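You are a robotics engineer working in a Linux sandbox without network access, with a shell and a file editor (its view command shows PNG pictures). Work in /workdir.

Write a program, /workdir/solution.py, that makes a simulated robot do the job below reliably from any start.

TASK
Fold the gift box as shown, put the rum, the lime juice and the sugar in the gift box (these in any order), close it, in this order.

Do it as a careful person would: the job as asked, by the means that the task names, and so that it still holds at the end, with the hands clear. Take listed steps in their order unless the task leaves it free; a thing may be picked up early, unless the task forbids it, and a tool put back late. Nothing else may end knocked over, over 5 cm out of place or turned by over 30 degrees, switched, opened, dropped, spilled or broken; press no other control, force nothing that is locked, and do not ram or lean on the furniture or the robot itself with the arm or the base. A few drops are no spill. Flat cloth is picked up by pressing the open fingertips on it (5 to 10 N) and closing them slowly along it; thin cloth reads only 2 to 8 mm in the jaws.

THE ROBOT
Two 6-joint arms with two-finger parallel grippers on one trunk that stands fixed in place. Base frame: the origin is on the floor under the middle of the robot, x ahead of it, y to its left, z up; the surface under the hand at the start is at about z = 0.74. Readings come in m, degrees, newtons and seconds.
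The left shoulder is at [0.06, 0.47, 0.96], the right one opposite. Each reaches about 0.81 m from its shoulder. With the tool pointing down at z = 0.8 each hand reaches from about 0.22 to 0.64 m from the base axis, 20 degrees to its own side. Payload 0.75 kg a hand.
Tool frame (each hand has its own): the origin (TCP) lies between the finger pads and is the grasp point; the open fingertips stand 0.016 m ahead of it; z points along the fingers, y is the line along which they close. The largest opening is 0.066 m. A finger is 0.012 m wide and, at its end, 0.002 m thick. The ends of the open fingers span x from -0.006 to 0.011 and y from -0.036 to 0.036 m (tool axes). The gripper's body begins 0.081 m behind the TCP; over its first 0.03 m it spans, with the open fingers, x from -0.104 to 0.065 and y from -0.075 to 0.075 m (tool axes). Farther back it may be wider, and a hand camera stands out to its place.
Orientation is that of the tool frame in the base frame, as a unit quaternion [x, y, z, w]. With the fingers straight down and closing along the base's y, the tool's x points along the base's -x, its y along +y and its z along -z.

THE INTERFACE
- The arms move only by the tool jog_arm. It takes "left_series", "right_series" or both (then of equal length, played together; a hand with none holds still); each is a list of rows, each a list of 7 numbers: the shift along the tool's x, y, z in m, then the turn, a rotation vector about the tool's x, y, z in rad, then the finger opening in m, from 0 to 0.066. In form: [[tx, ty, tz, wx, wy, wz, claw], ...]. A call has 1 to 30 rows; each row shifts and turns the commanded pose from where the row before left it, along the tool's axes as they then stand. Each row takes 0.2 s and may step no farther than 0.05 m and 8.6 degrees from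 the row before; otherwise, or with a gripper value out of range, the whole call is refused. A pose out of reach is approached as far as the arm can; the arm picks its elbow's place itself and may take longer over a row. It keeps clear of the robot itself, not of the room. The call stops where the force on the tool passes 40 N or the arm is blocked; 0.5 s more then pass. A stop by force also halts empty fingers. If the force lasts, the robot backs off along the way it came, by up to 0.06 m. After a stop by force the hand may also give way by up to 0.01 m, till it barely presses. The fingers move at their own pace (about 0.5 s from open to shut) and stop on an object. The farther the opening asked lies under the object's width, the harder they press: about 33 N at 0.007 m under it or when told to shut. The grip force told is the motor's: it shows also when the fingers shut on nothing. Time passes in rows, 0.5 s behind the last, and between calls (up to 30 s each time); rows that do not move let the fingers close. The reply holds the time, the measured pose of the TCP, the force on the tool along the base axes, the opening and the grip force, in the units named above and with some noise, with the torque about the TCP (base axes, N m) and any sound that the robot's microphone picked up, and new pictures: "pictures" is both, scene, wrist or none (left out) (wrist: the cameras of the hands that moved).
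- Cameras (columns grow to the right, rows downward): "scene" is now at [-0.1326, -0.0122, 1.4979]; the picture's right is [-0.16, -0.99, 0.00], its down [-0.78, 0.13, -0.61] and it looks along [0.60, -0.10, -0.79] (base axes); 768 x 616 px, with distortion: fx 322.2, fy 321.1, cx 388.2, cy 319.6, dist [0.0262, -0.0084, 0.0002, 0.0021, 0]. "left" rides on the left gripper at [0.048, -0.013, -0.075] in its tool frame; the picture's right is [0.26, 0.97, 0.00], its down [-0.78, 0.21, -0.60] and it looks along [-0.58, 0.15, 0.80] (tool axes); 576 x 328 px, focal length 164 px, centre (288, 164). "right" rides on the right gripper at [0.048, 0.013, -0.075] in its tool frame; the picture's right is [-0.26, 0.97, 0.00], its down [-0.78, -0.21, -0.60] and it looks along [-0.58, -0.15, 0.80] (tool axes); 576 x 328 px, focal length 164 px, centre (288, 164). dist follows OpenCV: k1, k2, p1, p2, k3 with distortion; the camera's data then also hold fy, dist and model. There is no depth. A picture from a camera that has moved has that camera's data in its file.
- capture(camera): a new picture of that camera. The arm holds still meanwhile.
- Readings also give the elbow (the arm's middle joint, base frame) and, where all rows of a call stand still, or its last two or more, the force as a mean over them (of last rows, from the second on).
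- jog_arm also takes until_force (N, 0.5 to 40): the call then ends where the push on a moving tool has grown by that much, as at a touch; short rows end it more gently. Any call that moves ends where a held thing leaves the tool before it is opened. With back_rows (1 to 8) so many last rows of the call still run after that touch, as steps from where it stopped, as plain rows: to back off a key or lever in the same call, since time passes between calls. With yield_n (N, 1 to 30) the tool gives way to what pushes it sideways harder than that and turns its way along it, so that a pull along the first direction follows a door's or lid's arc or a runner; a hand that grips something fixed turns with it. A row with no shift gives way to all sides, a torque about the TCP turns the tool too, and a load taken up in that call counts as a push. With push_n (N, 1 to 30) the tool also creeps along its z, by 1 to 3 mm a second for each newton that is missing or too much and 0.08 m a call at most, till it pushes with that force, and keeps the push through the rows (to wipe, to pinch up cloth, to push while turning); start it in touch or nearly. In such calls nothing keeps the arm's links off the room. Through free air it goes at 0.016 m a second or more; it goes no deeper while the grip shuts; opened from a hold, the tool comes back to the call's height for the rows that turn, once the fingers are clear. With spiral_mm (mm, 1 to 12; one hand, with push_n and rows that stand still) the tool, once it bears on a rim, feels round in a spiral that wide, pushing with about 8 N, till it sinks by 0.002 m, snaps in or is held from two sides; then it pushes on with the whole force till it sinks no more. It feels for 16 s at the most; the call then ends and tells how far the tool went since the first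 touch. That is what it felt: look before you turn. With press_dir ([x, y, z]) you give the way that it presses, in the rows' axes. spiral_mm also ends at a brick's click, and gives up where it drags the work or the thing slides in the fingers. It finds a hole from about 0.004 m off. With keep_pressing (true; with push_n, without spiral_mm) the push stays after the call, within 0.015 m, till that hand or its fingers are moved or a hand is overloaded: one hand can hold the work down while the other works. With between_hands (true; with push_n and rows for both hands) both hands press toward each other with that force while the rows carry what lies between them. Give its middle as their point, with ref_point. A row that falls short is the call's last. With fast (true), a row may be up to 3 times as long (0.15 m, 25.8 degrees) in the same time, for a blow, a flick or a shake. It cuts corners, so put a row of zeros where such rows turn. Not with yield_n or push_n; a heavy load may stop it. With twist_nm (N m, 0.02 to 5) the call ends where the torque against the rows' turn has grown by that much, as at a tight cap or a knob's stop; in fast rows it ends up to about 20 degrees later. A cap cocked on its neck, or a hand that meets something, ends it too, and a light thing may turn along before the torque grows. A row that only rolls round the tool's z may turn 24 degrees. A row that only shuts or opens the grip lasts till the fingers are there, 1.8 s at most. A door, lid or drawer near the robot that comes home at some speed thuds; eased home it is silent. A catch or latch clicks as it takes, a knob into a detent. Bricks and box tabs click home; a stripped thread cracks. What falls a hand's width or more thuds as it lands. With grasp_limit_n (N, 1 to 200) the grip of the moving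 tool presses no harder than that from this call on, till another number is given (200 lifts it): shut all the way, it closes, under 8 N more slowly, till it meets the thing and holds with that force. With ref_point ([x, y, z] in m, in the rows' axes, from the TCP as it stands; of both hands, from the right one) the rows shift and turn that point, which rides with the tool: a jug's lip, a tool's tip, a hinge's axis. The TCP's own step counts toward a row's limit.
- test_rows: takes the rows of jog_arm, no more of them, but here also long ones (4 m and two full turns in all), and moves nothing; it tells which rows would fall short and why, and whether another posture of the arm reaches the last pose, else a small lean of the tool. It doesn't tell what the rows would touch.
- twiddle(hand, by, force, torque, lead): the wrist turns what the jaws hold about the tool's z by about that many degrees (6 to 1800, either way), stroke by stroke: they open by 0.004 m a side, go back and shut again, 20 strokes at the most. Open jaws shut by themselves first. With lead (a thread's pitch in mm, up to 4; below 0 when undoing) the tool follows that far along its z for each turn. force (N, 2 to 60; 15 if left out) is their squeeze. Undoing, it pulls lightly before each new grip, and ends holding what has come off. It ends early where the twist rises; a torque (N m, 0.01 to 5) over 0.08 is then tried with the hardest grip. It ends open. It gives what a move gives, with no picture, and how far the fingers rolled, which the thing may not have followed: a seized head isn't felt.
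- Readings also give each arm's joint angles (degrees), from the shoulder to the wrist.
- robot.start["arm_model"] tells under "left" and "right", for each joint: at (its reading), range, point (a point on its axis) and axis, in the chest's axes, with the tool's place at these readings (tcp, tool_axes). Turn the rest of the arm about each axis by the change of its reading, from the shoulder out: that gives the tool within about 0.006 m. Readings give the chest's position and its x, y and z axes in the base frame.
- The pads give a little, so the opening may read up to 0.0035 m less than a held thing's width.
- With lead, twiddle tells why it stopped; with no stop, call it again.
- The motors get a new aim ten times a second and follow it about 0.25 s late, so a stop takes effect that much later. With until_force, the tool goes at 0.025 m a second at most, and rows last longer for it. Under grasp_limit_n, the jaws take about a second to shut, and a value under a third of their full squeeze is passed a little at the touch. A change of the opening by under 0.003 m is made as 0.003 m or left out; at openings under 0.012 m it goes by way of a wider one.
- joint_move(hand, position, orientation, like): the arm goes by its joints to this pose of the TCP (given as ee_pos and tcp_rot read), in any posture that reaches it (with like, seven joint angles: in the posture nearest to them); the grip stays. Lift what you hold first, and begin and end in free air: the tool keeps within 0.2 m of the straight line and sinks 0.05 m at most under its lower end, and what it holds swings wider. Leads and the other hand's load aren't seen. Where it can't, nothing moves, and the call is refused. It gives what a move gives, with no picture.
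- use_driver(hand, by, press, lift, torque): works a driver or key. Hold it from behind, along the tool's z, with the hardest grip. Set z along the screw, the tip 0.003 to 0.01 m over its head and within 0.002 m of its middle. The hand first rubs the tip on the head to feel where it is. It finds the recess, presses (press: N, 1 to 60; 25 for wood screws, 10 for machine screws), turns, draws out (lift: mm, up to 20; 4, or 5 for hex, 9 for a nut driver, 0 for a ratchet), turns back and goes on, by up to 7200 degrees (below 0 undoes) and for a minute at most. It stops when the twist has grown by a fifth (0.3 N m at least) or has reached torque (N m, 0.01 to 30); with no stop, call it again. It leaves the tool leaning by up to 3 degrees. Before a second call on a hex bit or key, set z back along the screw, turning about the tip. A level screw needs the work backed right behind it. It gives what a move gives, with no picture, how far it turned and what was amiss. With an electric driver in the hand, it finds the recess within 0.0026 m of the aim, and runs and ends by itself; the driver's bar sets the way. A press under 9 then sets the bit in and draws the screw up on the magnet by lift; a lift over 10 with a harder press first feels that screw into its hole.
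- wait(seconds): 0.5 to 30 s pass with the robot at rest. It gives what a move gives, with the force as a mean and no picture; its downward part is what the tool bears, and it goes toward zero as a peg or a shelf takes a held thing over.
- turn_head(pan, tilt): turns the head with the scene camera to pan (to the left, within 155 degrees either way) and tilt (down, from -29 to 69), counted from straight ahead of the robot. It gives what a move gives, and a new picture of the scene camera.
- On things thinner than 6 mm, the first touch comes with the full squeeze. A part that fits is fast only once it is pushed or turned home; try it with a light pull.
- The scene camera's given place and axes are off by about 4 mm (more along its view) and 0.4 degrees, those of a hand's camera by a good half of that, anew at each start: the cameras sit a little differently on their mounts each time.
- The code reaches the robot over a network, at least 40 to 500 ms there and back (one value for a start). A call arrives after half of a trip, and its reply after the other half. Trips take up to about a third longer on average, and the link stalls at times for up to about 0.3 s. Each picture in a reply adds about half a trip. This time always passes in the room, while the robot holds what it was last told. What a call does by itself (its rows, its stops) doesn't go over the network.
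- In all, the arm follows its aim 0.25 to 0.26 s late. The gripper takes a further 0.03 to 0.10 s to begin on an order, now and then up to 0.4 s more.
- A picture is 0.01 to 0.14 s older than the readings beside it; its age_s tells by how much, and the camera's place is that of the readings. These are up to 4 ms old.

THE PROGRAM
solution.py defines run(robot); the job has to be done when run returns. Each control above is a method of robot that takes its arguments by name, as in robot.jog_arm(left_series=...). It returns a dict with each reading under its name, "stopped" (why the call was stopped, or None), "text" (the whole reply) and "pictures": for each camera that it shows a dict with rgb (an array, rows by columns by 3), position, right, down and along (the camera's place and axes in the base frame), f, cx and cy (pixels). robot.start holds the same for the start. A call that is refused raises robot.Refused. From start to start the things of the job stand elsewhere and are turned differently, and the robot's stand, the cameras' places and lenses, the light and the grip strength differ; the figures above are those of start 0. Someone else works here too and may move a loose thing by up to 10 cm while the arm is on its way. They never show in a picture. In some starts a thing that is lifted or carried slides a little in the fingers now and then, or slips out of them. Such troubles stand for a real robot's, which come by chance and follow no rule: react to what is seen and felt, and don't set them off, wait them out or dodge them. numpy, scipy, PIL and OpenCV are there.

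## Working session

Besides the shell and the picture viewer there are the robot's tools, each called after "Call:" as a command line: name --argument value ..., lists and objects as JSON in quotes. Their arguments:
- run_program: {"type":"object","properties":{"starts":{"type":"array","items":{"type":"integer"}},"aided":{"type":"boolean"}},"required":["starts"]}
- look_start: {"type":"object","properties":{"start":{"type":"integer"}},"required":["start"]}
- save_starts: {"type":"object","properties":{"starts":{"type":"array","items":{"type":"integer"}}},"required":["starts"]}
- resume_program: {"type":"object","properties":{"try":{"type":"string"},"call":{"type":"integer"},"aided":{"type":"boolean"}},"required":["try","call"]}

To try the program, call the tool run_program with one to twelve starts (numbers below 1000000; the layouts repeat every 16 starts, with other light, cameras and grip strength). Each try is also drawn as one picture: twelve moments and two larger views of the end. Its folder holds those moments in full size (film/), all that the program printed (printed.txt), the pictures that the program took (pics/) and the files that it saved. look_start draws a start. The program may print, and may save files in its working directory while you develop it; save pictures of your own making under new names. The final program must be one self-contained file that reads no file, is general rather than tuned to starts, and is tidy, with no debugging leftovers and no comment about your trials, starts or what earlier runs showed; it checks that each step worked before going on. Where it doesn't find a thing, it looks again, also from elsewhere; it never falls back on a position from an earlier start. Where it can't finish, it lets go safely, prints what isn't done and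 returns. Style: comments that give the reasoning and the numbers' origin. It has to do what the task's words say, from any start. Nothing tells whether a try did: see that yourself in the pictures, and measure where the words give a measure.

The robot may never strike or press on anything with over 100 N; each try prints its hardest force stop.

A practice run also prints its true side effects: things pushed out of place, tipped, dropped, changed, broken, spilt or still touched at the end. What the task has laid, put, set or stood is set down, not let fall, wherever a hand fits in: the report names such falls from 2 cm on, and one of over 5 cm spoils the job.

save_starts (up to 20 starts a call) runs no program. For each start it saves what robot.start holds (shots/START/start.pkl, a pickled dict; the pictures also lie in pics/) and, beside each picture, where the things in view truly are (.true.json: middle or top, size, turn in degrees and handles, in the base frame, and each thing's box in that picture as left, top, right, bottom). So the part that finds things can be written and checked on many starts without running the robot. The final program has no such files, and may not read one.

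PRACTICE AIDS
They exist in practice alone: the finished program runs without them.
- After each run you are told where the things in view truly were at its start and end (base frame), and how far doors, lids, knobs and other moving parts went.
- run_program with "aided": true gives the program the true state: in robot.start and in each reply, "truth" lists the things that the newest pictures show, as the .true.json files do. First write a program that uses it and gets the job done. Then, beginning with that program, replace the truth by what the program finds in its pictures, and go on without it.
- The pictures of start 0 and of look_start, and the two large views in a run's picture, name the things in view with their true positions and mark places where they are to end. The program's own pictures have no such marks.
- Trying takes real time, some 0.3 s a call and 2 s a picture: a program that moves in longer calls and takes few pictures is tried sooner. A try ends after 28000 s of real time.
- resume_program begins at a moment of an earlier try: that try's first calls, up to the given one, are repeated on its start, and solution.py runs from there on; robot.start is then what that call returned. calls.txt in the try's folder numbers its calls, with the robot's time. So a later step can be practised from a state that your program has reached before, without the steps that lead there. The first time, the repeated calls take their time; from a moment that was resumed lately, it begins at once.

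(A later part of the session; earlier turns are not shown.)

```bash
cd /workdir; ls; ls dev; wc -l dev/*.py; ls runs | tail -5
```

```text
dev
pics
runs
shots
solution.py
start0
an1.py
an2.py
an3.py
an4.py
an5.py
an6.py
base0.py
dbg.py
dry.py
exp.py
exp_old.py
geo.py
job.py
job_old.py
kin0.py
mk.sh
motion.py
motion_old.py
off.py
pick.py
pr.sh
replay.py
run.py
sheet.py
vision.py
    9 dev/an1.py
   30 dev/an2.py
   23 dev/an3.py
   19 dev/an4.py
   25 dev/an5.py
   20 dev/an6.py
   30 dev/base0.py
   56 dev/dbg.py
   38 dev/dry.py
   50 dev/exp.py
  120 dev/exp_old.py
   33 dev/geo.py
  207 dev/job.py
  105 dev/job_old.py
   21 dev/kin0.py
  256 dev/motion.py
  200 dev/motion_old.py
    9 dev/off.py
   11 dev/pick.py
   26 dev/replay.py
   16 dev/run.py
   19 dev/sheet.py
  267 dev/vision.py
 1590 total
042_start9
043_start9
044_start9
045_start9
046_start9
```

```bash
cd /workdir; cat dev/motion.py; cat dev/job.py
```

```text
import numpy as np
import cv2
from scipy.spatial.transform import Rotation

HANDS = ("left", "right")
TABLE = 0.74
TIP = 0.016
OPEN = 0.066


def turn(vec):
    """Rotation matrix of a rotation vector."""
    return cv2.Rodrigues(np.asarray(vec, float))[0]


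def turn_between(a, b):
    """Rotation vector (outer axes) that takes orientation a to orientation b."""
    return Rotation.from_matrix(b @ a.T).as_rotvec()


def unit(v):
    v = np.asarray(v, float)
    return v / np.linalg.norm(v)


def frame(rot=np.eye(3), pos=(0, 0, 0)):
    m = np.eye(4)
    m[:3, :3], m[:3, 3] = rot, pos
    return m


def inverse(m):
    return frame(m[:3, :3].T, -m[:3, :3].T @ m[:3, 3])


def apply(m, points):
    return np.asarray(points, float) @ m[:3, :3].T + m[:3, 3]


def blend(a, b, s):
    return frame(turn(s * turn_between(a[:3, :3], b[:3, :3])) @ a[:3, :3], a[:3, 3] + s * (b[:3, 3] - a[:3, 3]))


def gap(a, b):
    return np.linalg.norm(a[:3, 3] - b[:3, 3]), np.degrees(np.linalg.norm(turn_between(a[:3, :3], b[:3, :3])))


TO_TIP = frame(pos=(0, 0, TIP))
MOVING = [0, 1, 3, 4, 5, 6]
STIFFNESS = np.array([155.0, 155, 155, 80, 80, 80])


class Stop(Exception):
    """A step can't go on as planned."""


class Arm:
    """Kinematics of one arm; all poses are those of the point between the fingertips."""

    def __init__(self, name, start):
        self.name = name
        model, chest = start["arm_model"][name], np.array(start["chest position"])
        self.axes = np.array([unit(model["axis"][j]) for j in MOVING])
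        self.points = np.array(model["point"])[MOVING] + chest
        self.q0 = np.radians(model["at"])[MOVING]
        self.limits = np.radians(model["range"])[MOVING]
        u, _, vt = np.linalg.svd(np.array(model["tool_axes"]).T)
        self.home = frame(u @ vt, np.array(model["tcp"]) + chest) @ TO_TIP
        self.error = np.zeros(6)
        self.friction = np.radians([[0, -0.4, 0, 0, -0.2, 0], [0.2, 1.15, 0.58, 0.25, 0.35, 0.25]]).T.copy()
        self.doubt = np.tile(np.diag(np.radians([0.5, 0.15]) ** 2), (6, 1, 1))
        self.read(start)
        self.resync()
        self.opening = float(np.clip(self.width, 0, OPEN))

    def read(self, reply):
        n = self.name
        self.reading = frame(Rotation.from_quat(reply[n + "_tcp_rot"]).as_matrix(), reply[n + "_ee_pos"]) @ TO_TIP
        self.q = self.solve(self.reading, np.radians(reply[n + "_joint angles"])[MOVING])[0]
        self.width = reply[n + "_gripper_width"]
        self.force = np.array(reply[n + "_contact_force"])

    def resync(self):
        """The robot now commands the pose that it measures."""
        self.command, self.goal = self.reading.copy(), self.q.copy()
        self.slack, self.load, self.travel = np.zeros((3, 6))

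    @property
    def pose(self):
        return self.forward(self.q + self.error)[0]

    @property
    def aim(self):
        return self.forward(self.goal + self.error)[0]

    def forward(self, q):
        rot, pos, axes, points = np.eye(3), np.zeros(3), [], []
        for axis, point, angle in zip(self.axes, self.points, q - self.q0):
            axes.append(rot @ axis)
            points.append(rot @ point + pos)
            step = turn(axis * angle)
            pos = pos + rot @ (point - step @ point)
            rot = rot @ step
        pose, axes, points = frame(rot, pos) @ self.home, np.array(axes), np.array(points)
        return pose, np.vstack([np.cross(axes, pose[:3, 3] - points).T, axes.T]), points

    def solve(self, pose, q, rounds=40):
        for _ in range(rounds):
            now, jac, _ = self.forward(q)
            miss = np.r_[pose[:3, 3] - now[:3, 3], cv2.Rodrigues(pose[:3, :3] @ now[:3, :3].T)[0].ravel()]
            if np.abs(miss).max() < 2e-5:
                break
            step = np.linalg.solve(jac.T @ jac + 1e-5 * np.eye(6), jac.T @ miss)
            q = np.clip(q + step * min(1, 0.3 / np.abs(step).max()), *self.limits.T)
        return q, np.abs(miss).max()

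    def posture(self, pose):
        """True joint angles for a pose, with the elbow up and the wrist bent down; None if out of reach."""
        for roll in (0, 2, -2):
            q, miss = self.solve(pose, np.array([0.7, 0.5, 1.7, 0, 0.9, roll]))
            if miss < 1e-3 and q[4] > 0 and abs(q[3]) < 2.3:
                return q
        return None

    def follow(self, poses, q):
        """True joint angles along these poses, going on from q."""
        path = []
        for pose in poses:
            q, miss = self.solve(pose, q)
            if miss > 2e-3:
                raise Stop(f"the {self.name} hand can't reach {pose[:3, 3].round(3)}")
            path.append(q)
        return path

    def lead(self, path, forces):
        """Commands that make the joints follow this path and the tips push with these forces."""
        commands = []
        for q, force in zip(path, forces):
            step, load = q - self.error - self.goal, self.forward(q)[1][:3].T @ force / STIFFNESS
            self.slack = np.clip(self.slack + 12 * step + 3 * (load - self.load), -self.friction[:, 1], self.friction[:, 1])
            self.travel = np.where(step * self.travel >= 0, self.travel, 0) + step
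            self.goal, self.load = q - self.error, load
            commands.append(self.forward(self.goal + self.friction[:, 0] + self.slack + load)[0])
        return commands

    def learn(self, moved):
        """After a move through free air, what each joint lags is its friction plus its unbalanced weight."""
        lag = self.solve(self.command, self.q)[0] - self.q
        for j in range(6):
            self.doubt[j] += np.diag(np.radians([0.3, 0.03]) ** 2) * min(1.0, moved / 0.15)
            if abs(self.travel[j]) < np.radians(1.0) or (j in (3, 5) and abs(self.q[4]) < 0.25):
                continue
            seen = np.array([1.0, np.sign(self.travel[j])])
            gain = self.doubt[j] @ seen / (seen @ self.doubt[j] @ seen + np.radians(0.13) ** 2)
            self.friction[j] += gain * (lag[j] - seen @ self.friction[j])
            self.doubt[j] -= np.outer(gain, seen @ self.doubt[j])
        self.friction[:, 1] = np.maximum(self.friction[:, 1], np.radians(0.05))

    def rows(self, commands):
        rows, last = [], self.command @ inverse(TO_TIP)
        for command in commands:
            now = command @ inverse(TO_TIP)
            step = inverse(last) @ now
            rows.append([*map(float, step[:3, 3]), *map(float, Rotation.from_matrix(step[:3, :3]).as_rotvec()), self.opening])
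            last = now
        return rows


def sample(start, waypoints, step, step_deg=6.0):
    poses = []
    for end in waypoints:
        dist, angle = gap(start, end)
        n = max(1, int(np.ceil(max(dist / step, angle / step_deg) - 1e-6)))
        poses += [blend(start, end, (i + 1) / n) for i in range(n)]
        start = end
    return poses


class Body:
    def __init__(self, robot):
        self.robot = robot
        self.arms = {h: Arm(h, robot.start) for h in HANDS}

    def take(self, reply):
        self.reply = reply
        for arm in self.arms.values():
            arm.read(reply)
        if reply["stopped"]:
            for arm in self.arms.values():
                arm.resync()
            raise Stop(reply["stopped"])
        for key in reply:
            if "out of reach" in key:
                print(reply[key])
            if "sound" in key and reply[key]:
                print(key, reply[key])

    def play(self, hand, commands, **options):
        arm = self.arms[hand]
        commands = sample(arm.command, commands, 0.04, 8.0)
        for i in range(0, len(commands), 30):
            rows = arm.rows(commands[i:i + 30])
            arm.command = commands[i:i + 30][-1]
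            self.take(self.robot.jog_arm(**{hand + "_series": rows}, **options))

    def move(self, hand, waypoints, step=0.02, opening=None, push=None, **options):
        """Along straight lines; push is a force (base axes) or a function of the pose that gives one."""
        arm = self.arms[hand]
        poses = sample(arm.aim, waypoints, step)
        moved = gap(arm.aim, poses[-1])[0]
        if opening is not None:
            arm.opening = float(opening)
        forces = [np.zeros(3) if push is None else push(p) if callable(push) else np.array(push, float) for p in poses]
        self.play(hand, arm.lead(arm.follow(poses, arm.goal + arm.error), forces), **options)
        if push is None:
            arm.learn(moved)

    def trace(self, hand, poses, forces, **options):
        """One row a pose, each with the force (base axes) that the tips are to exert there."""
        arm = self.arms[hand]
        self.play(hand, arm.lead(arm.follow(poses, arm.goal + arm.error), forces), **options)

    def together(self, paths, force):
        """Both hands at once along their poses (30 at most), each pushing with this force."""
        series = {}
        for hand, poses in paths.items():
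            arm = self.arms[hand]
            commands = arm.lead(arm.follow(poses, arm.goal + arm.error), [force] * len(poses))
            series[hand + "_series"], arm.command = arm.rows(commands), commands[-1]
        self.take(self.robot.jog_arm(**series))

    def swing(self, hand, pose, opening=None):
        """Through free air by the joints, which can't run into the wrist's singular pose or a joint's end."""
        arm = self.arms[hand]
        start, end = arm.goal + arm.error, arm.posture(pose)
        if end is None:
            raise Stop(f"the {hand} hand can't reach {pose[:3, 3].round(3)}")
        moved = gap(arm.aim, pose)[0]
        n = int(max(moved / 0.025, np.abs(end - start).max() / 0.1)) + 2
        if opening is not None:
            arm.opening = float(opening)
        ease = np.sin(np.linspace(0, np.pi / 2, n + 1)[1:])
        self.play(hand, arm.lead([start + s * (end - start) for s in ease], np.zeros((n, 3))))
        arm.learn(moved)

    def press(self, hand, force, rows=4, **options):
        """Lean on what the tips touch with this force (base axes), without dragging it."""
        arm = self.arms[hand]
        arm.goal, arm.load = arm.q.copy(), np.zeros(6)
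        goal = arm.lead([arm.q + arm.error], [np.array(force, float)])[0]
        self.play(hand, [blend(arm.command, goal, (i + 1) / rows) for i in range(rows)], **options)

    def grip(self, hand, opening, rows=3, **options):
        arm = self.arms[hand]
        arm.opening = float(opening)
        self.play(hand, [arm.command] * rows, **options)


U, V, UP = np.eye(3)
OWN = {"left": 1, "right": -1}


def spin(axis, degrees):
    return turn(np.asarray(axis, float) * np.radians(degrees))


def tool(lean_u, lean_v, az):
    """Orientation with the wrist leaning by these degrees toward +u and +v; the fingers close toward azimuth az."""
    z = -unit([np.tan(np.radians(lean_u)), np.tan(np.radians(lean_v)), 1])
    y = np.array([np.cos(np.radians(az)), np.sin(np.radians(az)), 0])
    y = unit(y - z * (y @ z))
    return np.c_[np.cross(y, z), y, z]


def astride(out, side, roll, lean):
    """Orientation that closes across a crease: finger `side` is the outer one, the wrist is rolled outward by
    `roll` and leans along the crease (toward UP x out) by `lean` degrees."""
    y = side * out
    return spin(np.cross(UP, out), roll) @ spin(out, -lean) @ np.c_[np.cross(y, -UP), y, -UP]


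def heel(rot):
    """From the middle of a fingertip to its lower corner (mm)."""
    return rot[:, 0] * np.clip(2.5 - 100 * rot[2, 0], -6, 11)


def radial(out, degrees, r, off=0.0):
    """The point r along a panel that is folded up by this angle, and off its middle plane on the outer side."""
    c, s = np.cos(np.radians(degrees)), np.sin(np.radians(degrees))
    return out * (r * c + off * s) + UP * (r * s - off * c)


class Job:
    def __init__(self, robot):
        self.body = Body(robot)
        self.arms = self.body.arms
        self.eye = Tracker(self.body)

    def at(self, place, rot):
        """Pose for a place (mm) and an orientation in the box's axes."""
        return self.eye.box @ frame(rot, np.array(place, float) / 1000)

    def where(self, hand):
        return apply(inverse(self.eye.box), self.arms[hand].pose[:3, 3]) * 1000

    def force(self, force):
        return self.eye.box[:3, :3] @ np.asarray(force, float)

    def rise(self, hand, height):
        pose = self.arms[hand].aim
        if pose[2, 3] < TABLE + height / 1000:
            self.body.move(hand, [frame(pose[:3, :3], [*pose[:2, 3], TABLE + height / 1000])], 0.015)

    def park(self, hand):
        self.rise(hand, 110)
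        self.body.swing(hand, frame(tool(0, 0, 90), [0.33, OWN[hand] * 0.42, TABLE + 0.22]))

    def calibrate(self, hand):
        s = OWN[hand]
        for x, y, z, lean_u, lean_v, az in ((300, 130, 150, 15, 0, 50), (340, 220, 120, 0, 0, 0), (350, 100, 110, 0, 30, 0),
                                            (400, 130, 110, -25, 10, 80), (430, 180, 100, 0, 10, 20), (330, 40, 100, -10, 35, -20)):
            self.body.swing(hand, frame(tool(lean_u, s * lean_v, 90 + s * (az - 90)), [x / 1000, s * y / 1000, TABLE + z / 1000]))
            self.eye.look(hand, tries=6)
        self.park(hand)

    def over(self, hand, place, rot, opening, height=85):
        """Brings the hand over a place, above everything that stands."""
        self.rise(hand, height)
        self.body.swing(hand, self.at([*place[:2], height], rot), opening / 1000)

    def look(self, hand):
        self.eye.loosen()
        return self.eye.look(hand, tries=3)

    def settle(self, hand, pose, within=0.0012):
        """Corrects for where the joints' friction left the hand."""
        arm = self.arms[hand]
        self.body.move(hand, [pose], 0.008)
        for _ in range(2):
            miss = pose[:3, 3] - arm.pose[:3, 3]
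            if np.linalg.norm(miss[:2]) < within:
                break
            self.body.move(hand, [frame(pos=miss * [0.8, 0.8, 0]) @ arm.aim] * 2)

    def hold(self, hand, u, v, lean_u=-10, lean_v=30, force=10):
        """Pins the board down with the shut fingers."""
        rot = tool(lean_u, OWN[hand] * lean_v, 90)
        place = np.array([u, v, 3.0]) - heel(rot)
        self.over(hand, place, rot, 0)
        self.body.move(hand, [self.at(place + 10 * UP, rot)], 0.012)
        self.body.move(hand, [self.at(place, rot)], 0.003, push=-3 * UP)
        self.body.press(hand, -force * UP)
        note('hold', self.where(hand) - place, self.arms[hand].force)

    def slide(self, goal, spots, force=5):
        """Drags the blank to the goal pose with a fingertip of each hand."""
        for hand, spot in spots.items():
            self.hold(hand, *spot, lean_u=0, lean_v=15, force=force)
        start, tips = self.eye.box, {h: self.arms[h].aim for h in spots}
        n = int(np.clip(max(gap(start, goal)[0] / 0.006, gap(start, goal)[1] / 1.5), 4, 30))
        shifts = [blend(start, goal, s) @ inverse(start) for s in np.linspace(0, 1, n + 1)[1:]]
        self.body.together({h: [m @ tip for m in shifts] for h, tip in tips.items()}, -force * UP)
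        note('slid', *[1000 * (self.arms[h].pose - self.arms[h].aim)[:3, 3] for h in spots])
        self.eye.place(goal)
        self.eye.loosen(0.01, 0.04)
        for hand in spots:
            self.rise(hand, 90)

    def pinch(self, hand, crease, out, width, side, squeeze, upto, lean=0.0, down=10, hover=0.5):
        arm, body = self.arms[hand], self.body
        crease = np.array(crease, float)
        opening = min(66, width + 13)
        level = np.degrees(np.arcsin((3 - hover) / opening))
        middle = crease + out * (width + 2.5 - opening / 2)
        skew, trim = spin(UP, lean * side), 0.0
        rot = lambda roll: spin(np.cross(UP, out), level + trim + roll) @ skew @ astride(out, side, 0, lean)
        self.over(hand, middle, rot(0), opening, 75)
        body.move(hand, [self.at(middle + 18 * out + 32 * UP, rot(0))], 0.012, grasp_limit_n=200)
        self.look(hand)
        body.move(hand, [self.at(middle + 24 * UP, rot(0))], 0.008)
        self.settle(hand, self.at(middle + 9 * UP, rot(0)))
        body.move(hand, [frame(pos=[0, 0, TABLE + 0.002 - arm.aim[2, 3]]) @ arm.aim], 0.003, push=-3 * UP)
        for _ in range(4):
            body.move(hand, [self.at(self.where(hand), rot(0))] * 2, push=-down * UP)
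            body.press(hand, -down * UP, 1)
            miss = level + np.degrees(np.arcsin(side * arm.pose[2, 1]))
            note('set', self.where(hand) - middle, miss)
            if abs(miss) < 0.25:
                break
            trim += miss
        body.grip(hand, 0, 8, grasp_limit_n=squeeze)
        half = arm.width * 500
        note('pinch', self.where(hand) - middle, 2 * half)
        if 2 * half < width - 4:
            body.grip(hand, OPEN, 2, grasp_limit_n=200)
            raise Stop("slipped")
        pivot = self.where(hand) - half * out
        arc = lambda angles: [self.at(pivot + radial(out, t, half), rot(-t)) for t in angles]
        for angles in np.array_split(np.arange(2, upto + 1, 2), 2):
            body.trace(hand, arc(angles), [-UP * (down + squeeze * np.sin(np.radians(t))) for t in angles])
            note('rolled', arm.width * 1000, arm.force)
        snap(body, '   held', hand)
        body.grip(hand, OPEN, 2, grasp_limit_n=200)
        body.move(hand, [self.at(pivot + radial(out, upto, half) + 15 * radial(out, upto + 70, 1), rot(-upto))], 0.004)
        self.back_up(hand, 70)

    def back_up(self, hand, height):
        """Rises and rights the hand, which a leaning arm at full stretch needs to stay in reach."""
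        pose = self.arms[hand].aim
        upright = turn(0.4 * np.cross(pose[:3, 2], -UP)) @ pose[:3, :3]
        self.body.move(hand, [frame(upright, [*pose[:2, 3], TABLE + height / 1000])], 0.012)

    def sweep(self, hand, crease, out, width, side, start, upto, roll=15, lean=0.0, end_roll=0, dwell=2.0):
        """Folds a panel that already stands a little off the table with the inner face of the outer finger."""
        body, crease = self.body, np.array([*crease, 1.5])
        depth = np.clip((radial(out, start, width, 1.5)[2] - 2) / np.cos(np.radians(roll)), 6, 15)

        def pose(angle, shift=np.zeros(3)):
            rho = np.interp(angle, [50, 130], [roll, end_roll])
            rot = astride(out, side, rho, lean)
            inset = np.interp(angle, [start, 70], [depth, 11])
            tip = radial(out, angle, width, 1.5) - inset * radial(out, max(angle, 90 - rho), 1)
            return self.at(crease + tip + shift - heel(rot) - 33 * side * rot[:, 1], rot)

        def push(angle):
            return self.force(radial(out, angle + 90, 1.2 + angle / 40) - out * np.interp(angle, [35, 70], [3, 0]))

        first = inverse(self.eye.box) @ pose(start, 10 * out)
        self.over(hand, first[:3, 3] * 1000, first[:3, :3], 66, 90)
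        body.move(hand, [pose(start, 10 * out + 30 * UP)], 0.012)
        self.look(hand)
        body.move(hand, [pose(start, 10 * out), pose(start, 2 * out)], 0.005)
        note('sweep', 1000 * (self.arms[hand].pose - pose(start, 2 * out))[:3, 3])
        body.move(hand, [pose(start)] * 3, push=push(start))
        for part in np.array_split(np.linspace(start, upto, 40)[1:], 3):
            body.trace(hand, [pose(a) for a in part], [push(a) for a in part])
            snap(body, '   at %.0f' % part[-1], hand)
        body.robot.wait(seconds=dwell)
        back = np.linspace(upto, 70, 12)[1:]
        body.move(hand, [pose(a) for a in back])
        self.rise(hand, 85)

    def tuck_ear(self, hand, su, sv, upto=140, roll=10, lean=22):
        """Swings an ear of a standing side inward with the inner face of the outer finger."""
        out, side = su * U, -su * sv
        rot = astride(out, side, roll, su * sv * lean)
        corner = 11 * rot[:, 0] + 33 * side * rot[:, 1]

        def pose(inward, ahead):
            return self.at(np.array([su * (91.5 - inward), sv * (93.1 + ahead), 17]) - corner, rot)

        def arc(angles):
            return [pose(34 * np.sin(a) - 1.5 * np.cos(a), 34 * np.cos(a) + 1.5 * np.sin(a)) for a in np.radians(angles)]

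        first = pose(-52, 24)
        self.over(hand, (inverse(self.eye.box) @ first)[:3, 3] * 1000, rot, 66, 90)
        self.body.move(hand, [first], 0.012)
        self.body.move(hand, [pose(-8, 30)] + arc(np.linspace(0, 60, 9)), 0.006)
        snap(self.body, '   ear', hand)
        self.body.move(hand, arc(np.linspace(60, upto, 12)[1:]))
        snap(self.body, '   ear', hand)
        self.body.move(hand, arc(np.linspace(upto, 55, 7)[1:]))
        self.rise(hand, 90)
```

```bash
cd /workdir; cat dev/vision.py; cat dev/dbg.py; cat dev/run.py; cat dev/mk.sh; cat dev/pick.py
```

```text
BOARD = 0.003


def mirrored(outline):
    return outline + [(-u, v) for u, v in reversed(outline)]


def blank_panels():
    """name: (parent, point of the crease, axis about which it folds up, outline), in mm."""
    panels = {
        "floor": (None, (0, 0), (1, 0), mirrored([(91.5, -96.7), (91.5, 96.7)])),
        "front wall": ("floor", (0, 96.7), (1, 0), mirrored([(91.5, 96.7), (91.5, 149.6)])),
        "wall top": ("front wall", (0, 149.6), (1, 0), mirrored([(89.5, 149.6), (89.3, 156.4)])),
        "inner wall": ("wall top", (0, 156.4), (1, 0), mirrored([(89.3, 156.4), (87, 208.4)])),
        "back wall": ("floor", (0, -96.7), (-1, 0), mirrored([(91.5, -149.6), (91.5, -96.7)])),
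        "lid": ("back wall", (0, -149.6), (-1, 0), mirrored([(87.2, -332.6), (87.2, -149.6)])),
        "flap": ("lid", (0, -332.6), (-1, 0), mirrored([(71.5, -376.6), (85.5, -332.6)])),
    }
    side = [(91.5, -93.1), (144.7, -93.1), (144.7, 93.1), (91.5, 93.1)]
    ear = [(93, 93.1), (143.5, 93.1), (143.5, 135), (135, 151.5), (93, 151.5)]
    wing = [(87.2, -330), (132.4, -312), (132.4, -207), (122, -186), (107, -167), (87.2, -154)]
    tab = [(32, 208.4), (65, 208.4), (62, 211.5), (35, 211.5)]
    for name, s in (("far", 1), ("near", -1)):
        panels[name + " side"] = ("floor", (s * 91.5, 0), (0, -s), [(s * u, v) for u, v in side])
        panels[name + " front ear"] = (name + " side", (0, 93.1), (1, 0), [(s * u, v) for u, v in ear])
        panels[name + " back ear"] = (name + " side", (0, -93.1), (-1, 0), [(s * u, -v) for u, v in ear])
        panels[name + " tab"] = ("inner wall", (0, 208.4), (1, 0), [(s * u, v) for u, v in tab])
        panels[name + " wing"] = ("lid", (s * 87.2, 0), (0, -s), [(s * u, v) for u, v in wing])
    return panels


class Panel:
    """A convex piece of board, in the coordinates of the flat blank."""

    def __init__(self, parent, crease, axis, outline):
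        self.parent = parent
        self.crease = np.array([crease[0] / 1000, crease[1] / 1000, BOARD / 2])
        self.axis = np.array([*axis, 0.0])
        corners = np.c_[np.array(outline) / 1000, np.zeros(len(outline))]
        self.corners = np.vstack([corners, corners + [0, 0, BOARD]])
        normals, offsets, rim = [[0, 0, 1], [0, 0, -1]], [BOARD, 0], []
        for a, b in zip(corners, np.roll(corners, -1, 0)):
            out = unit(np.cross(b - a, [0, 0, 1]))
            out *= np.sign(out @ (a - corners.mean(0)))
            normals.append(out)
            offsets.append(out @ a)
            n = max(1, round(np.linalg.norm(b - a) / 0.005))
            for s in (np.arange(n) + 0.5) / n:
                rim += [[a + s * (b - a) + [0, 0, z], unit(b - a), out, [0, 0, up]] for z, up in ((0, -1), (BOARD, 1))]
        self.normals, self.offsets = np.array(normals, float), np.array(offsets)
        self.rim = np.array(rim, float)

    def hit(self, origin, rays):
        """Distance along each ray to the panel; inf where it misses."""
        rate = rays @ self.normals.T
        at = (self.offsets - self.normals @ origin) / np.where(np.abs(rate) < 1e-9, 1e-9, rate)
        enter, leave = np.where(rate < 0, at, 0).max(1), np.where(rate >= 0, at, np.inf).min(1)
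        return np.where(enter < leave, enter, np.inf)


PANELS = {name: Panel(*spec) for name, spec in blank_panels().items()}


def folded(pose, angles):
    """Pose of each panel, for the floor's pose and the creases' angles (degrees)."""
    poses = {"floor": pose}
    for name, panel in PANELS.items():
        if panel.parent:
            rot = turn(panel.axis * np.radians(angles.get(name, 0.0)))
            poses[name] = poses[panel.parent] @ frame(rot, panel.crease - rot @ panel.crease)
    return poses


class View:
    """A picture with its camera."""

    def __init__(self, picture):
        u, _, vt = np.linalg.svd(np.array([picture["right"], picture["down"], picture["along"]], float).T)
        self.pose = frame(u @ vt, picture["position"])
        self.focal = np.array([picture["f"], picture.get("fy") or picture["f"]], float)
        self.centre = np.array([picture["cx"], picture["cy"]], float) - 0.5
        self.dist = np.array(picture["dist"] if picture.get("dist") is not None else np.zeros(5), float)
        self.rgb = cv2.GaussianBlur(np.asarray(picture["rgb"], np.float32), (0, 0), 0.7)
        self.size = np.array(self.rgb.shape[1::-1])

    def pixels(self, points):
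        """Pixels of points given in the camera's axes."""
        x, y = points[..., 0] / points[..., 2], points[..., 1] / points[..., 2]
        k1, k2, p1, p2, k3 = self.dist
        r2 = np.minimum(x * x + y * y, 3.0)
        grow = 1 + r2 * (k1 + r2 * (k2 + r2 * k3))
        bent = [x * grow + 2 * p1 * x * y + p2 * (r2 + 2 * x * x), y * grow + p1 * (r2 + 2 * y * y) + 2 * p2 * x * y]
        return np.stack(bent, -1) * self.focal + self.centre

    def rays(self, pixels):
        rays = np.c_[(pixels - self.centre) / self.focal, np.ones(len(pixels))]
        for _ in range(5 if self.dist.any() else 0):
            rays[:, :2] += (pixels - self.pixels(rays)) / self.focal
        return rays

    def colours(self, pixels):
        grid = pixels.reshape(len(pixels), -1, 2).astype(np.float32)
        return cv2.remap(self.rgb, grid[..., 0], grid[..., 1], cv2.INTER_LINEAR).reshape(*pixels.shape[:-1], 3)

    def inside(self, pixels, margin=1):
        return ((pixels >= margin) & (pixels <= self.size - 1 - margin)).all(-1)


def depth(poses, rays):
    """Distance to the board along rays from the origin, for panel poses in the camera's axes."""
    return np.min([PANELS[n].hit(inverse(m)[:3, 3], rays @ m[:3, :3]) for n, m in poses.items()], 0)


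def silhouette(view, poses):
    """Points of the board's outline against its background: panel names, flat places, pixels, outward normals."""
    names, places, pixels, normals = [], [], [], []
    for name, m in poses.items():
        rim = PANELS[name].rim
        point, along, out, up = apply(m, rim[:, 0]), *(rim[:, i] @ m[:3, :3].T for i in (1, 2, 3))
        # An edge is a contour where just one of its two faces looks at the camera.
        keep = ((point * out).sum(1) * (point * up).sum(1) < 0) & (point[:, 2] > 0.03)
        point, away = point[keep], np.cross(point, along)[keep]
        away *= np.sign((away * (out + up)[keep]).sum(1))[:, None]
        names += [name] * len(point)
        places.append(rim[keep, 0])
        pixels.append(view.pixels(point))
        normals.append(away[:, :2] / np.linalg.norm(away[:, :2], axis=1, keepdims=True))
    names, places, pixels, normals = np.array(names), np.vstack(places), np.vstack(pixels), np.vstack(normals)
    keep = view.inside(pixels, 4)
    for off in (1.0, 4.0):
        keep[keep] = np.isinf(depth(poses, view.rays(pixels[keep] + off * normals[keep])))
    return names[keep], places[keep], pixels[keep], normals[keep]


def find_edges(view, pixels, normals, reach):
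    """How far out along each normal the board's brown gives way to the table; nan where it doesn't."""
    offs = np.arange(-reach - 4, reach + 5.0)
    path = pixels[:, None] + offs[None, :, None] * normals[:, None]
    rgb = view.colours(path)
    light, brown = rgb.sum(2) + 1, rgb[..., 0] - rgb[..., 2]
    n = 2 * reach + 1
    before, after = (lambda a: (a[:, :n] + a[:, 1:n + 1]) / 2), (lambda a: (a[:, 7:n + 7] + a[:, 8:]) / 2)
    tint = brown / light
    seen = view.inside(path)
    good = seen[:, :n] & seen[:, 8:] & (before(tint) > 0.06) & (before(tint) - after(tint) > 0.025)
    good &= (after(light) > 0.4 * before(light)) & (before(brown) > after(brown) + 12)
    slope = np.where(good, brown[:, 3:n + 3] - brown[:, 5:n + 5], 0)
    best = (slope / (1 + (offs[4:-4] / reach) ** 2)).argmax(1)
    rows = np.arange(len(best))
    around = np.stack([brown[rows, best + 3 + k] - brown[rows, best + 5 + k] for k in (-2, -1, 0, 1, 2)], 1).clip(0) ** 2
    fine = around @ np.arange(-2, 3) / (around.sum(1) + 1e-6)
    return np.where(slope[rows, best] > 3, offs[best + 4] + fine, np.nan)


def fit(view, model, x, reaches):
    """Fits model(x) -> panel poses in the camera's axes to the outline seen; x is counted in standard deviations.

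    Returns x, its covariance and how many outline points agree, of how many that nothing dark hides."""
    info, agree, total = np.eye(len(x)), 0, 0
    for reach in reaches:
        names, places, pixels, normals = silhouette(view, model(x))
        if len(names) < 8:
            return x, np.eye(len(x)), 0, 0
        offs = find_edges(view, pixels, normals, reach)
        ok = np.isfinite(offs)
        light = np.minimum(*(view.colours(pixels + k * normals).sum(1) for k in (-3, 3)))
        total = int((ok | (light > 0.45 * np.percentile(light, 90))).sum())
        names, places, normals, goal = names[ok], places[ok], normals[ok], (pixels + offs[:, None] * normals)[ok]
        groups = {n: names == n for n in set(names)}

        def misses(x):
            poses, points = model(x), np.zeros((len(places), 3))
            for n, rows in groups.items():
                points[rows] = apply(poses[n], places[rows])
            return ((view.pixels(points) - goal) * normals).sum(1)

        miss = misses(x)
        jac = np.stack([(misses(x + d) - miss) / 1e-3 for d in np.eye(len(x)) * 1e-3], 1)
        step = np.zeros(len(x))
        for scale in np.array([1, 0.5, 0.3, 0.2, 0.2]) * max(reach, 4):
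            weight = 0.3 / (1 + ((miss + jac @ step) / scale) ** 2) ** 2 / max(1.0, scale / 2) ** 2
            info = jac.T @ (jac * weight[:, None]) + np.eye(len(x))
            step = -np.linalg.solve(info, jac.T @ (weight * miss) + x)
        x = x + step
        agree = int((np.abs(miss + jac @ step) < 1.2).sum())
    return x, np.linalg.inv(info), agree, total


def nudged(pose, x):
    """The pose shifted by x[:3] and turned about its own origin by x[3:6], in outer axes."""
    return frame(turn(x[3:6]) @ pose[:3, :3], pose[:3, 3] + x[:3])


JOINTS = {"left": slice(0, 6), "right": slice(12, 18)}
MOUNT = {"left": slice(6, 12), "right": slice(18, 24), "scene": slice(24, 30)}
BOX = slice(30, 34)


class Tracker:
    """Kalman filter over the joints' zero errors, the cameras' mounts and the box's place (x, y, z, yaw)."""

    def __init__(self, body):
        self.body = body
        hand = [np.radians(2.0)] * 6 + [0.002] * 3 + [np.radians(0.25)] * 3
        self.cov = np.diag(np.array(hand * 2 + [0.004] * 3 + [np.radians(0.4)] * 3 + [0.01, 0.01, 0.001, 0.05]) ** 2)
        self.state = np.zeros(34)
        self.state[BOX] = [0.4, 0, TABLE, 0]
        self.angles, self.unsure = {}, {}

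    @staticmethod
    def box_at(state):
        return frame(turn([0, 0, state[BOX][3]]), state[BOX][:3])

    @property
    def box(self):
        return self.box_at(self.state)

    def place(self, pose):
        self.state[BOX] = [*pose[:2, 3], self.state[BOX][2], np.arctan2(pose[1, 0], pose[0, 0])]

    def loosen(self, shift=0.004, yaw=0.02):
        self.cov[BOX, BOX] += np.diag([shift, shift, 0, yaw]) ** 2

    def camera(self, name, view, state):
        if name == "scene":
            return view.pose @ nudged(np.eye(4), state[MOUNT[name]])
        arm = self.body.arms[name]
        return arm.forward(arm.q + state[JOINTS[name]])[0] @ nudged(inverse(arm.reading) @ view.pose, state[MOUNT[name]])

    def capture(self, name):
        return View(self.body.robot.capture(camera=name)["pictures"][name])

    def look(self, name, view=None, tries=1):
        """Updates the estimate from a picture; tells whether the box was seen where it was thought to be."""
        view = view or self.capture(name)
        root, n, loose = np.linalg.cholesky(self.cov), len(self.state), list(self.unsure)
        spread = np.array([self.unsure[k] for k in loose])
        # Play in the joints makes each picture's camera pose a little its own.
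        play = np.array([0.0007] * 3 + [0.003] * 3) * (0.2 if name == "scene" else 1)

        def angles(x):
            return {**self.angles, **{k: self.angles.get(k, 0) + d for k, d in zip(loose, x[n + 6:] * spread)}}

        def model(x):
            state = self.state + root @ x[:n]
            return folded(inverse(nudged(self.camera(name, view, state), x[n:n + 6] * play)) @ self.box_at(state), angles(x))

        size, best = n + 6 + len(loose), None
        for i in range(tries + 1):
            guess = np.random.default_rng(i).normal(size=size) * (i > 1)
            found = fit(view, model, guess, [10, 6, 3, 3] if i == 0 else [30, 30, 20, 12, 6, 3, 3])
            best = found if best is None or found[2] > best[2] else best
            if best[2] > 0.85 * best[3]:
                break
        x, cov, agree, total = best
        good = agree >= 40 and agree > 0.4 * total
        self.last = (name, agree, total, round(float(np.linalg.norm(x)), 1), good)
        self.shown = (view, model(x))
        if good:
            self.angles = angles(x)
            self.seen = dict(zip(loose, spread * np.sqrt(np.diag(cov))[n + 6:]))
            self.state, self.cov = self.state + root @ x[:n], root @ cov[:n, :n] @ root.T
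            for hand, arm in self.body.arms.items():
                arm.error = self.state[JOINTS[hand]].copy()
        return good

import pickle
np.set_printoptions(precision=1,suppress=True,linewidth=200)
SHORT={'front wall':'FW','wall top':'WT','inner wall':'IW','left front ear':'fFE','right front ear':'nFE','left back ear':'fBE','right back ear':'nBE','lid flap':'FL','left side':'fS','right side':'nS','left lid wing':'fW','right lid wing':'nW','lid':'LID','back wall':'BW'}
MINE={'FW':'front wall','WT':'wall top','IW':'inner wall','fFE':'far front ear','nFE':'near front ear','fBE':'far back ear','nBE':'near back ear','FL':'flap','fS':'far side','nS':'near side','fW':'far wing','nW':'near wing','LID':'lid','BW':'back wall'}
class Spy:
    """counts calls, keeps the newest truth"""
    def __init__(s,robot,n=0): s._r=robot; s.start=robot.start; s.Refused=robot.Refused; s.n=n; s.T={}; s.fresh={}; s.note(robot.start)
    def note(s,reply):
        t=reply.get('truth') or []
        if isinstance(t,dict): t=t['things']
        if reply.get('pictures'): s.fresh={x['name']:x for x in t}; s.T.update(s.fresh)
    def __getattr__(s,k):
        f=getattr(s._r,k)
        def call(**kw):
            s.n+=1; r=f(**kw); s.note(r); return r
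        return call
def true_box(T):
    b=T['gift box']; a=np.radians((b['yaw']+360)%360-180)
    return frame(turn([0,0,a]),[b['centre'][0],b['centre'][1],TABLE])
def state(T):
    b=T.get('gift box',{})
    return 'box %s %s t%s '%(b.get('centre'),b.get('yaw'),b.get('tilt'))+' '.join('%s%.0f'%(s,T['gift box '+n]['now']) for n,s in SHORT.items() if 'gift box '+n in T and abs(T['gift box '+n]['now'])>0.5)
def truth_angles(T): return {MINE[s]:T['gift box '+n]['now'] for n,s in SHORT.items() if 'gift box '+n in T}
def snap(b,tag='',cam='scene'):
    b.robot.capture(camera=cam); print(tag,'#%d'%b.robot.n,state(b.robot.fresh))
def overlay(view,poses):
    im=view.rgb.clip(0,255).astype(np.uint8).copy()
    n,pl,px,nr=silhouette(view,poses); o=find_edges(view,px,nr,3) if len(px) else []
    for p,k in zip(px,o): cv2.circle(im,tuple((p+.5).astype(int)),1,(0,0,255) if abs(k)<1.2 else (255,0,0),-1)
    return im
def checkpoint(name,job):
    r=job.body.robot; job.body.robot=None; rep=job.body.reply; job.body.reply=None; job.eye.shown=None
    def dump(o): return {k:v for k,v in o.__dict__.items() if k not in ('body','eye','arms','robot')}
    pickle.dump(dict(n=r.n,T=r.T,job=dump(job),eye=dump(job.eye),body=dump(job.body),arms={h:dump(a) for h,a in job.body.arms.items()}),open('ck_%s.pkl'%name,'wb'))
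    job.body.robot=r; job.body.reply=rep; print('CHECKPOINT',name,r.n)
def restore(robot,blob):
    import base64,zlib
    d=pickle.loads(zlib.decompress(base64.b64decode(blob)))
    def make(c,v): o=c.__new__(c); o.__dict__.update(v); return o
    body=make(Body,d['body']); body.arms={h:make(Arm,v) for h,v in d['arms'].items()}; body.robot=Spy(robot,d['n']); body.robot.T={**d['T'],**body.robot.T}
    eye=make(Tracker,d['eye']); eye.body=body; job=make(Job,d['job']); job.body=body; job.eye=eye; job.arms=body.arms
    return job
def note(*a): print('  ',*[round(float(x),1) if isinstance(x,(float,np.floating)) else x for x in a])
_look=Tracker.look
LOOKS=[]
def spy_look(self,name,view=None,tries=1):
    view=view or self.capture(name); r=self.body.robot
    if TRUE_ANGLES: self.angles.update(truth_angles(r.T)); self.unsure={}
    rec=dict(pos=view.pose[:3,3],mean=view.rgb.mean(),n=r.n,name=name,state=self.state.copy(),cov=self.cov.copy(),angles=dict(self.angles),unsure=dict(self.unsure),T=dict(r.T),fresh=list(r.fresh),arms={h:(a.q.copy(),a.reading.copy(),a.width) for h,a in self.body.arms.items()})
    ok=_look(self,name,view,tries); LOOKS.append(rec); pickle.dump(LOOKS,open('looks.pkl','wb'))
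    d=inverse(true_box(r.T))@self.box
    if not ok or np.abs(d[:2,3]).max()>0.003: note('look',self.last,'err',d[:2,3]*1000,np.degrees(np.arctan2(d[1,0],d[0,0])))
    return ok
Tracker.look=spy_look
TRUE_ANGLES=True
def run(robot):
    j=restore(robot,BLOB); b=j.body
    try:
        j.pinch('left',[112,93.1,0],V,58.4,-1,8,40,lean=2)
        snap(b)
        j.pinch('left',[91.5,110,0],U,52,1,6,44)
        snap(b); checkpoint('side',j)
        assert b.robot.T['gift box']['centre'][2]<0.744
        j.hold('right',-10,-60)
        j.sweep('left',[91.5,50],U,53.2,-1,truth_angles(b.robot.T)['far side'],152,roll=10,lean=20,dwell=0.5)
        snap(b); checkpoint('side2',j)
        for su in (1,-1):
            j.tuck_ear('left',su,1); snap(b)
        checkpoint('ears',j)
    except Stop as e: print(e); j.rise('left',60)
    snap(b)
# usage: mk.sh [run checkpoint]
cd /workdir; cat dev/motion.py dev/vision.py dev/job.py dev/dbg.py dev/run.py > solution.py
python3 - "$@" <<'PY'
import sys,glob,base64,zlib,pickle,ast
blob=None
if len(sys.argv)>2:
    f=glob.glob('/workdir/runs/%s*/ck_%s.pkl'%(sys.argv[1],sys.argv[2]))[0]; raw=open(f,'rb').read(); blob=base64.b64encode(zlib.compress(raw)).decode(); print(f,'call',pickle.loads(raw)['n'])
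open('/workdir/solution.py','a').write('\nBLOB=%r\n'%blob); ast.parse(open('/workdir/solution.py').read())
PY
import sys,glob
from PIL import Image,ImageDraw
# usage: pick.py cols run:idx run:idx ...
cols=int(sys.argv[1]); ims=[]
for a in sys.argv[2:]:
    r,i=a.split(':'); f=glob.glob('/workdir/runs/%s*/pics/%s_*.png'%(r,i))[0]; im=Image.open(f).convert('RGB')
    im=im.crop((180,220,600,460)).resize((576,328),Image.LANCZOS) if 'scene' in f else im.rotate(180)
    ImageDraw.Draw(im).text((3,3),a,fill=(255,0,0),font_size=16); ims.append(im)
W=Image.new('RGB',(576*cols,328*((len(ims)+cols-1)//cols)))
for k,im in enumerate(ims): W.paste(im,(576*(k%cols),328*(k//cols)))
W.save('/tmp/a.png')
```

```bash
cd /workdir; cat runs/046_start9/printed.txt; ls runs/046_start9/pics | tr '\n' ' '; python3 dev/pick.py 3 046:184 046:187 046:189 042:097 042:099 042:102
```

```text
   look ('left', 131, 191, 0.7, True) err [1.9 3.1] 1.0
   set [-3.2  1.3 -0.1] -0.1
   pinch [-3.3  1.3 -0. ] 64.4
   rolled 63.3 [-11.6   8.8  22.1]
   rolled 59.9 [-16.   14.8  27.4]
   held #113 box [0.376, 0.096, 0.742] 178.0 t0 fFE43 nFE-37 fBE1 nS88
 #117 box [0.377, 0.094, 0.742] 178.0 t0 fFE18 nFE-37 fBE1 nS88
   look ('left', 155, 164, 0.8, True) err [1.2 6.1] 0.6
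   set [-4.   1.6  0.2] 0.2
   pinch [-4.7  1.6  0.2] 64.4
   rolled 61.0 [10.9 -6.9 -1.6]
   rolled 28.8 [-1.5 -0.4 17.6]
   held #131 box [0.368, 0.094, 0.742] -179.0 t0 fFE18 nFE-36 fBE1 fS4 nS88
 #135 box [0.364, 0.094, 0.742] -179.0 t0 fFE18 nFE-36 fBE1 fS4 nS88
CHECKPOINT side 135
   hold [-1.4  0.7 -1.7] [ 2.5  5.  15.8]
   look ('left', 76, 113, 3.8, True) err [3.3 2.9] 0.3
   sweep [ 0.9 -0.6 -0.1]
   at 54 #148 box [0.36, 0.094, 0.741] -178.0 t0 fFE18 fBE1 nBE-37 fS46 nS87
   at 103 #150 box [0.36, 0.094, 0.741] -178.0 t0 fFE18 nFE-36 fBE1 nBE-37 fS93 nS87
   at 152 #152 box [0.36, 0.094, 0.744] -178.0 t1 FW-7 WT5 fFE17 nFE-36 nBE-37 fS115 nS87 BW1
 #156 box [0.359, 0.094, 0.741] -177.0 t0 WT1 IW1 fFE15 fBE-1 nBE-37 fS64 nS87
CHECKPOINT side2 156
   ear #161 box [0.359, 0.094, 0.741] -177.0 t0 WT1 IW1 fFE53 nFE-36 fBE-1 nBE-37 fS65 nS87
   ear #163 box [0.359, 0.094, 0.741] -177.0 t0 WT1 IW1 fFE145 nFE-36 fBE-1 nBE-37 fS54 nS87
 #166 box [0.359, 0.094, 0.741] -177.0 t0 WT1 IW1 fFE74 nFE-36 fBE-1 nBE-37 fS55 nS87
row 5 (row 5: the arm would meet the robot's body; short by 0.009 m and 1.0 degrees)
row 1 (row 1: the arm would meet the robot's body; short by 0.017 m and 3.0 degrees)
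   ear #170 box [0.359, 0.094, 0.741] -177.0 t0 WT1 IW1 fFE74 nFE-36 fBE-1 nBE-37 fS55 nS87
row 1 (row 1: the arm would meet the robot's body; short by 0.028 m and 2.0 degrees)
   ear #172 box [0.359, 0.094, 0.741] -177.0 t0 WT1 IW1 fFE74 nFE-36 fBE-1 nBE-37 fS55 nS87
 #175 box [0.359, 0.094, 0.741] -177.0 t0 WT1 IW1 fFE74 nFE-36 fBE-1 nBE-37 fS55 nS87
CHECKPOINT ears 175
 #176 box [0.359, 0.094, 0.741] -177.0 t0 WT1 IW1 fFE74 nFE-36 fBE-1 nBE-37 fS55 nS87
129_scene.json 129_scene.png 134_left.json 134_left.png 146_left.json 146_left.png 150_scene.json 150_scene.png 154_left.json 154_left.png 166_left.json 166_left.png 170_scene.json 170_scene.png 180_left.json 180_left.png 184_left.json 184_left.png 187_left.json 187_left.png 189_left.json 189_left.png 193_scene.json 193_scene.png 198_left.json 198_left.png 200_left.json 200_left.png 203_scene.json 203_scene.png 207_left.json 207_left.png 209_left.json 209_left.png 212_scene.json 212_scene.png 213_scene.json 213_scene.png 
```

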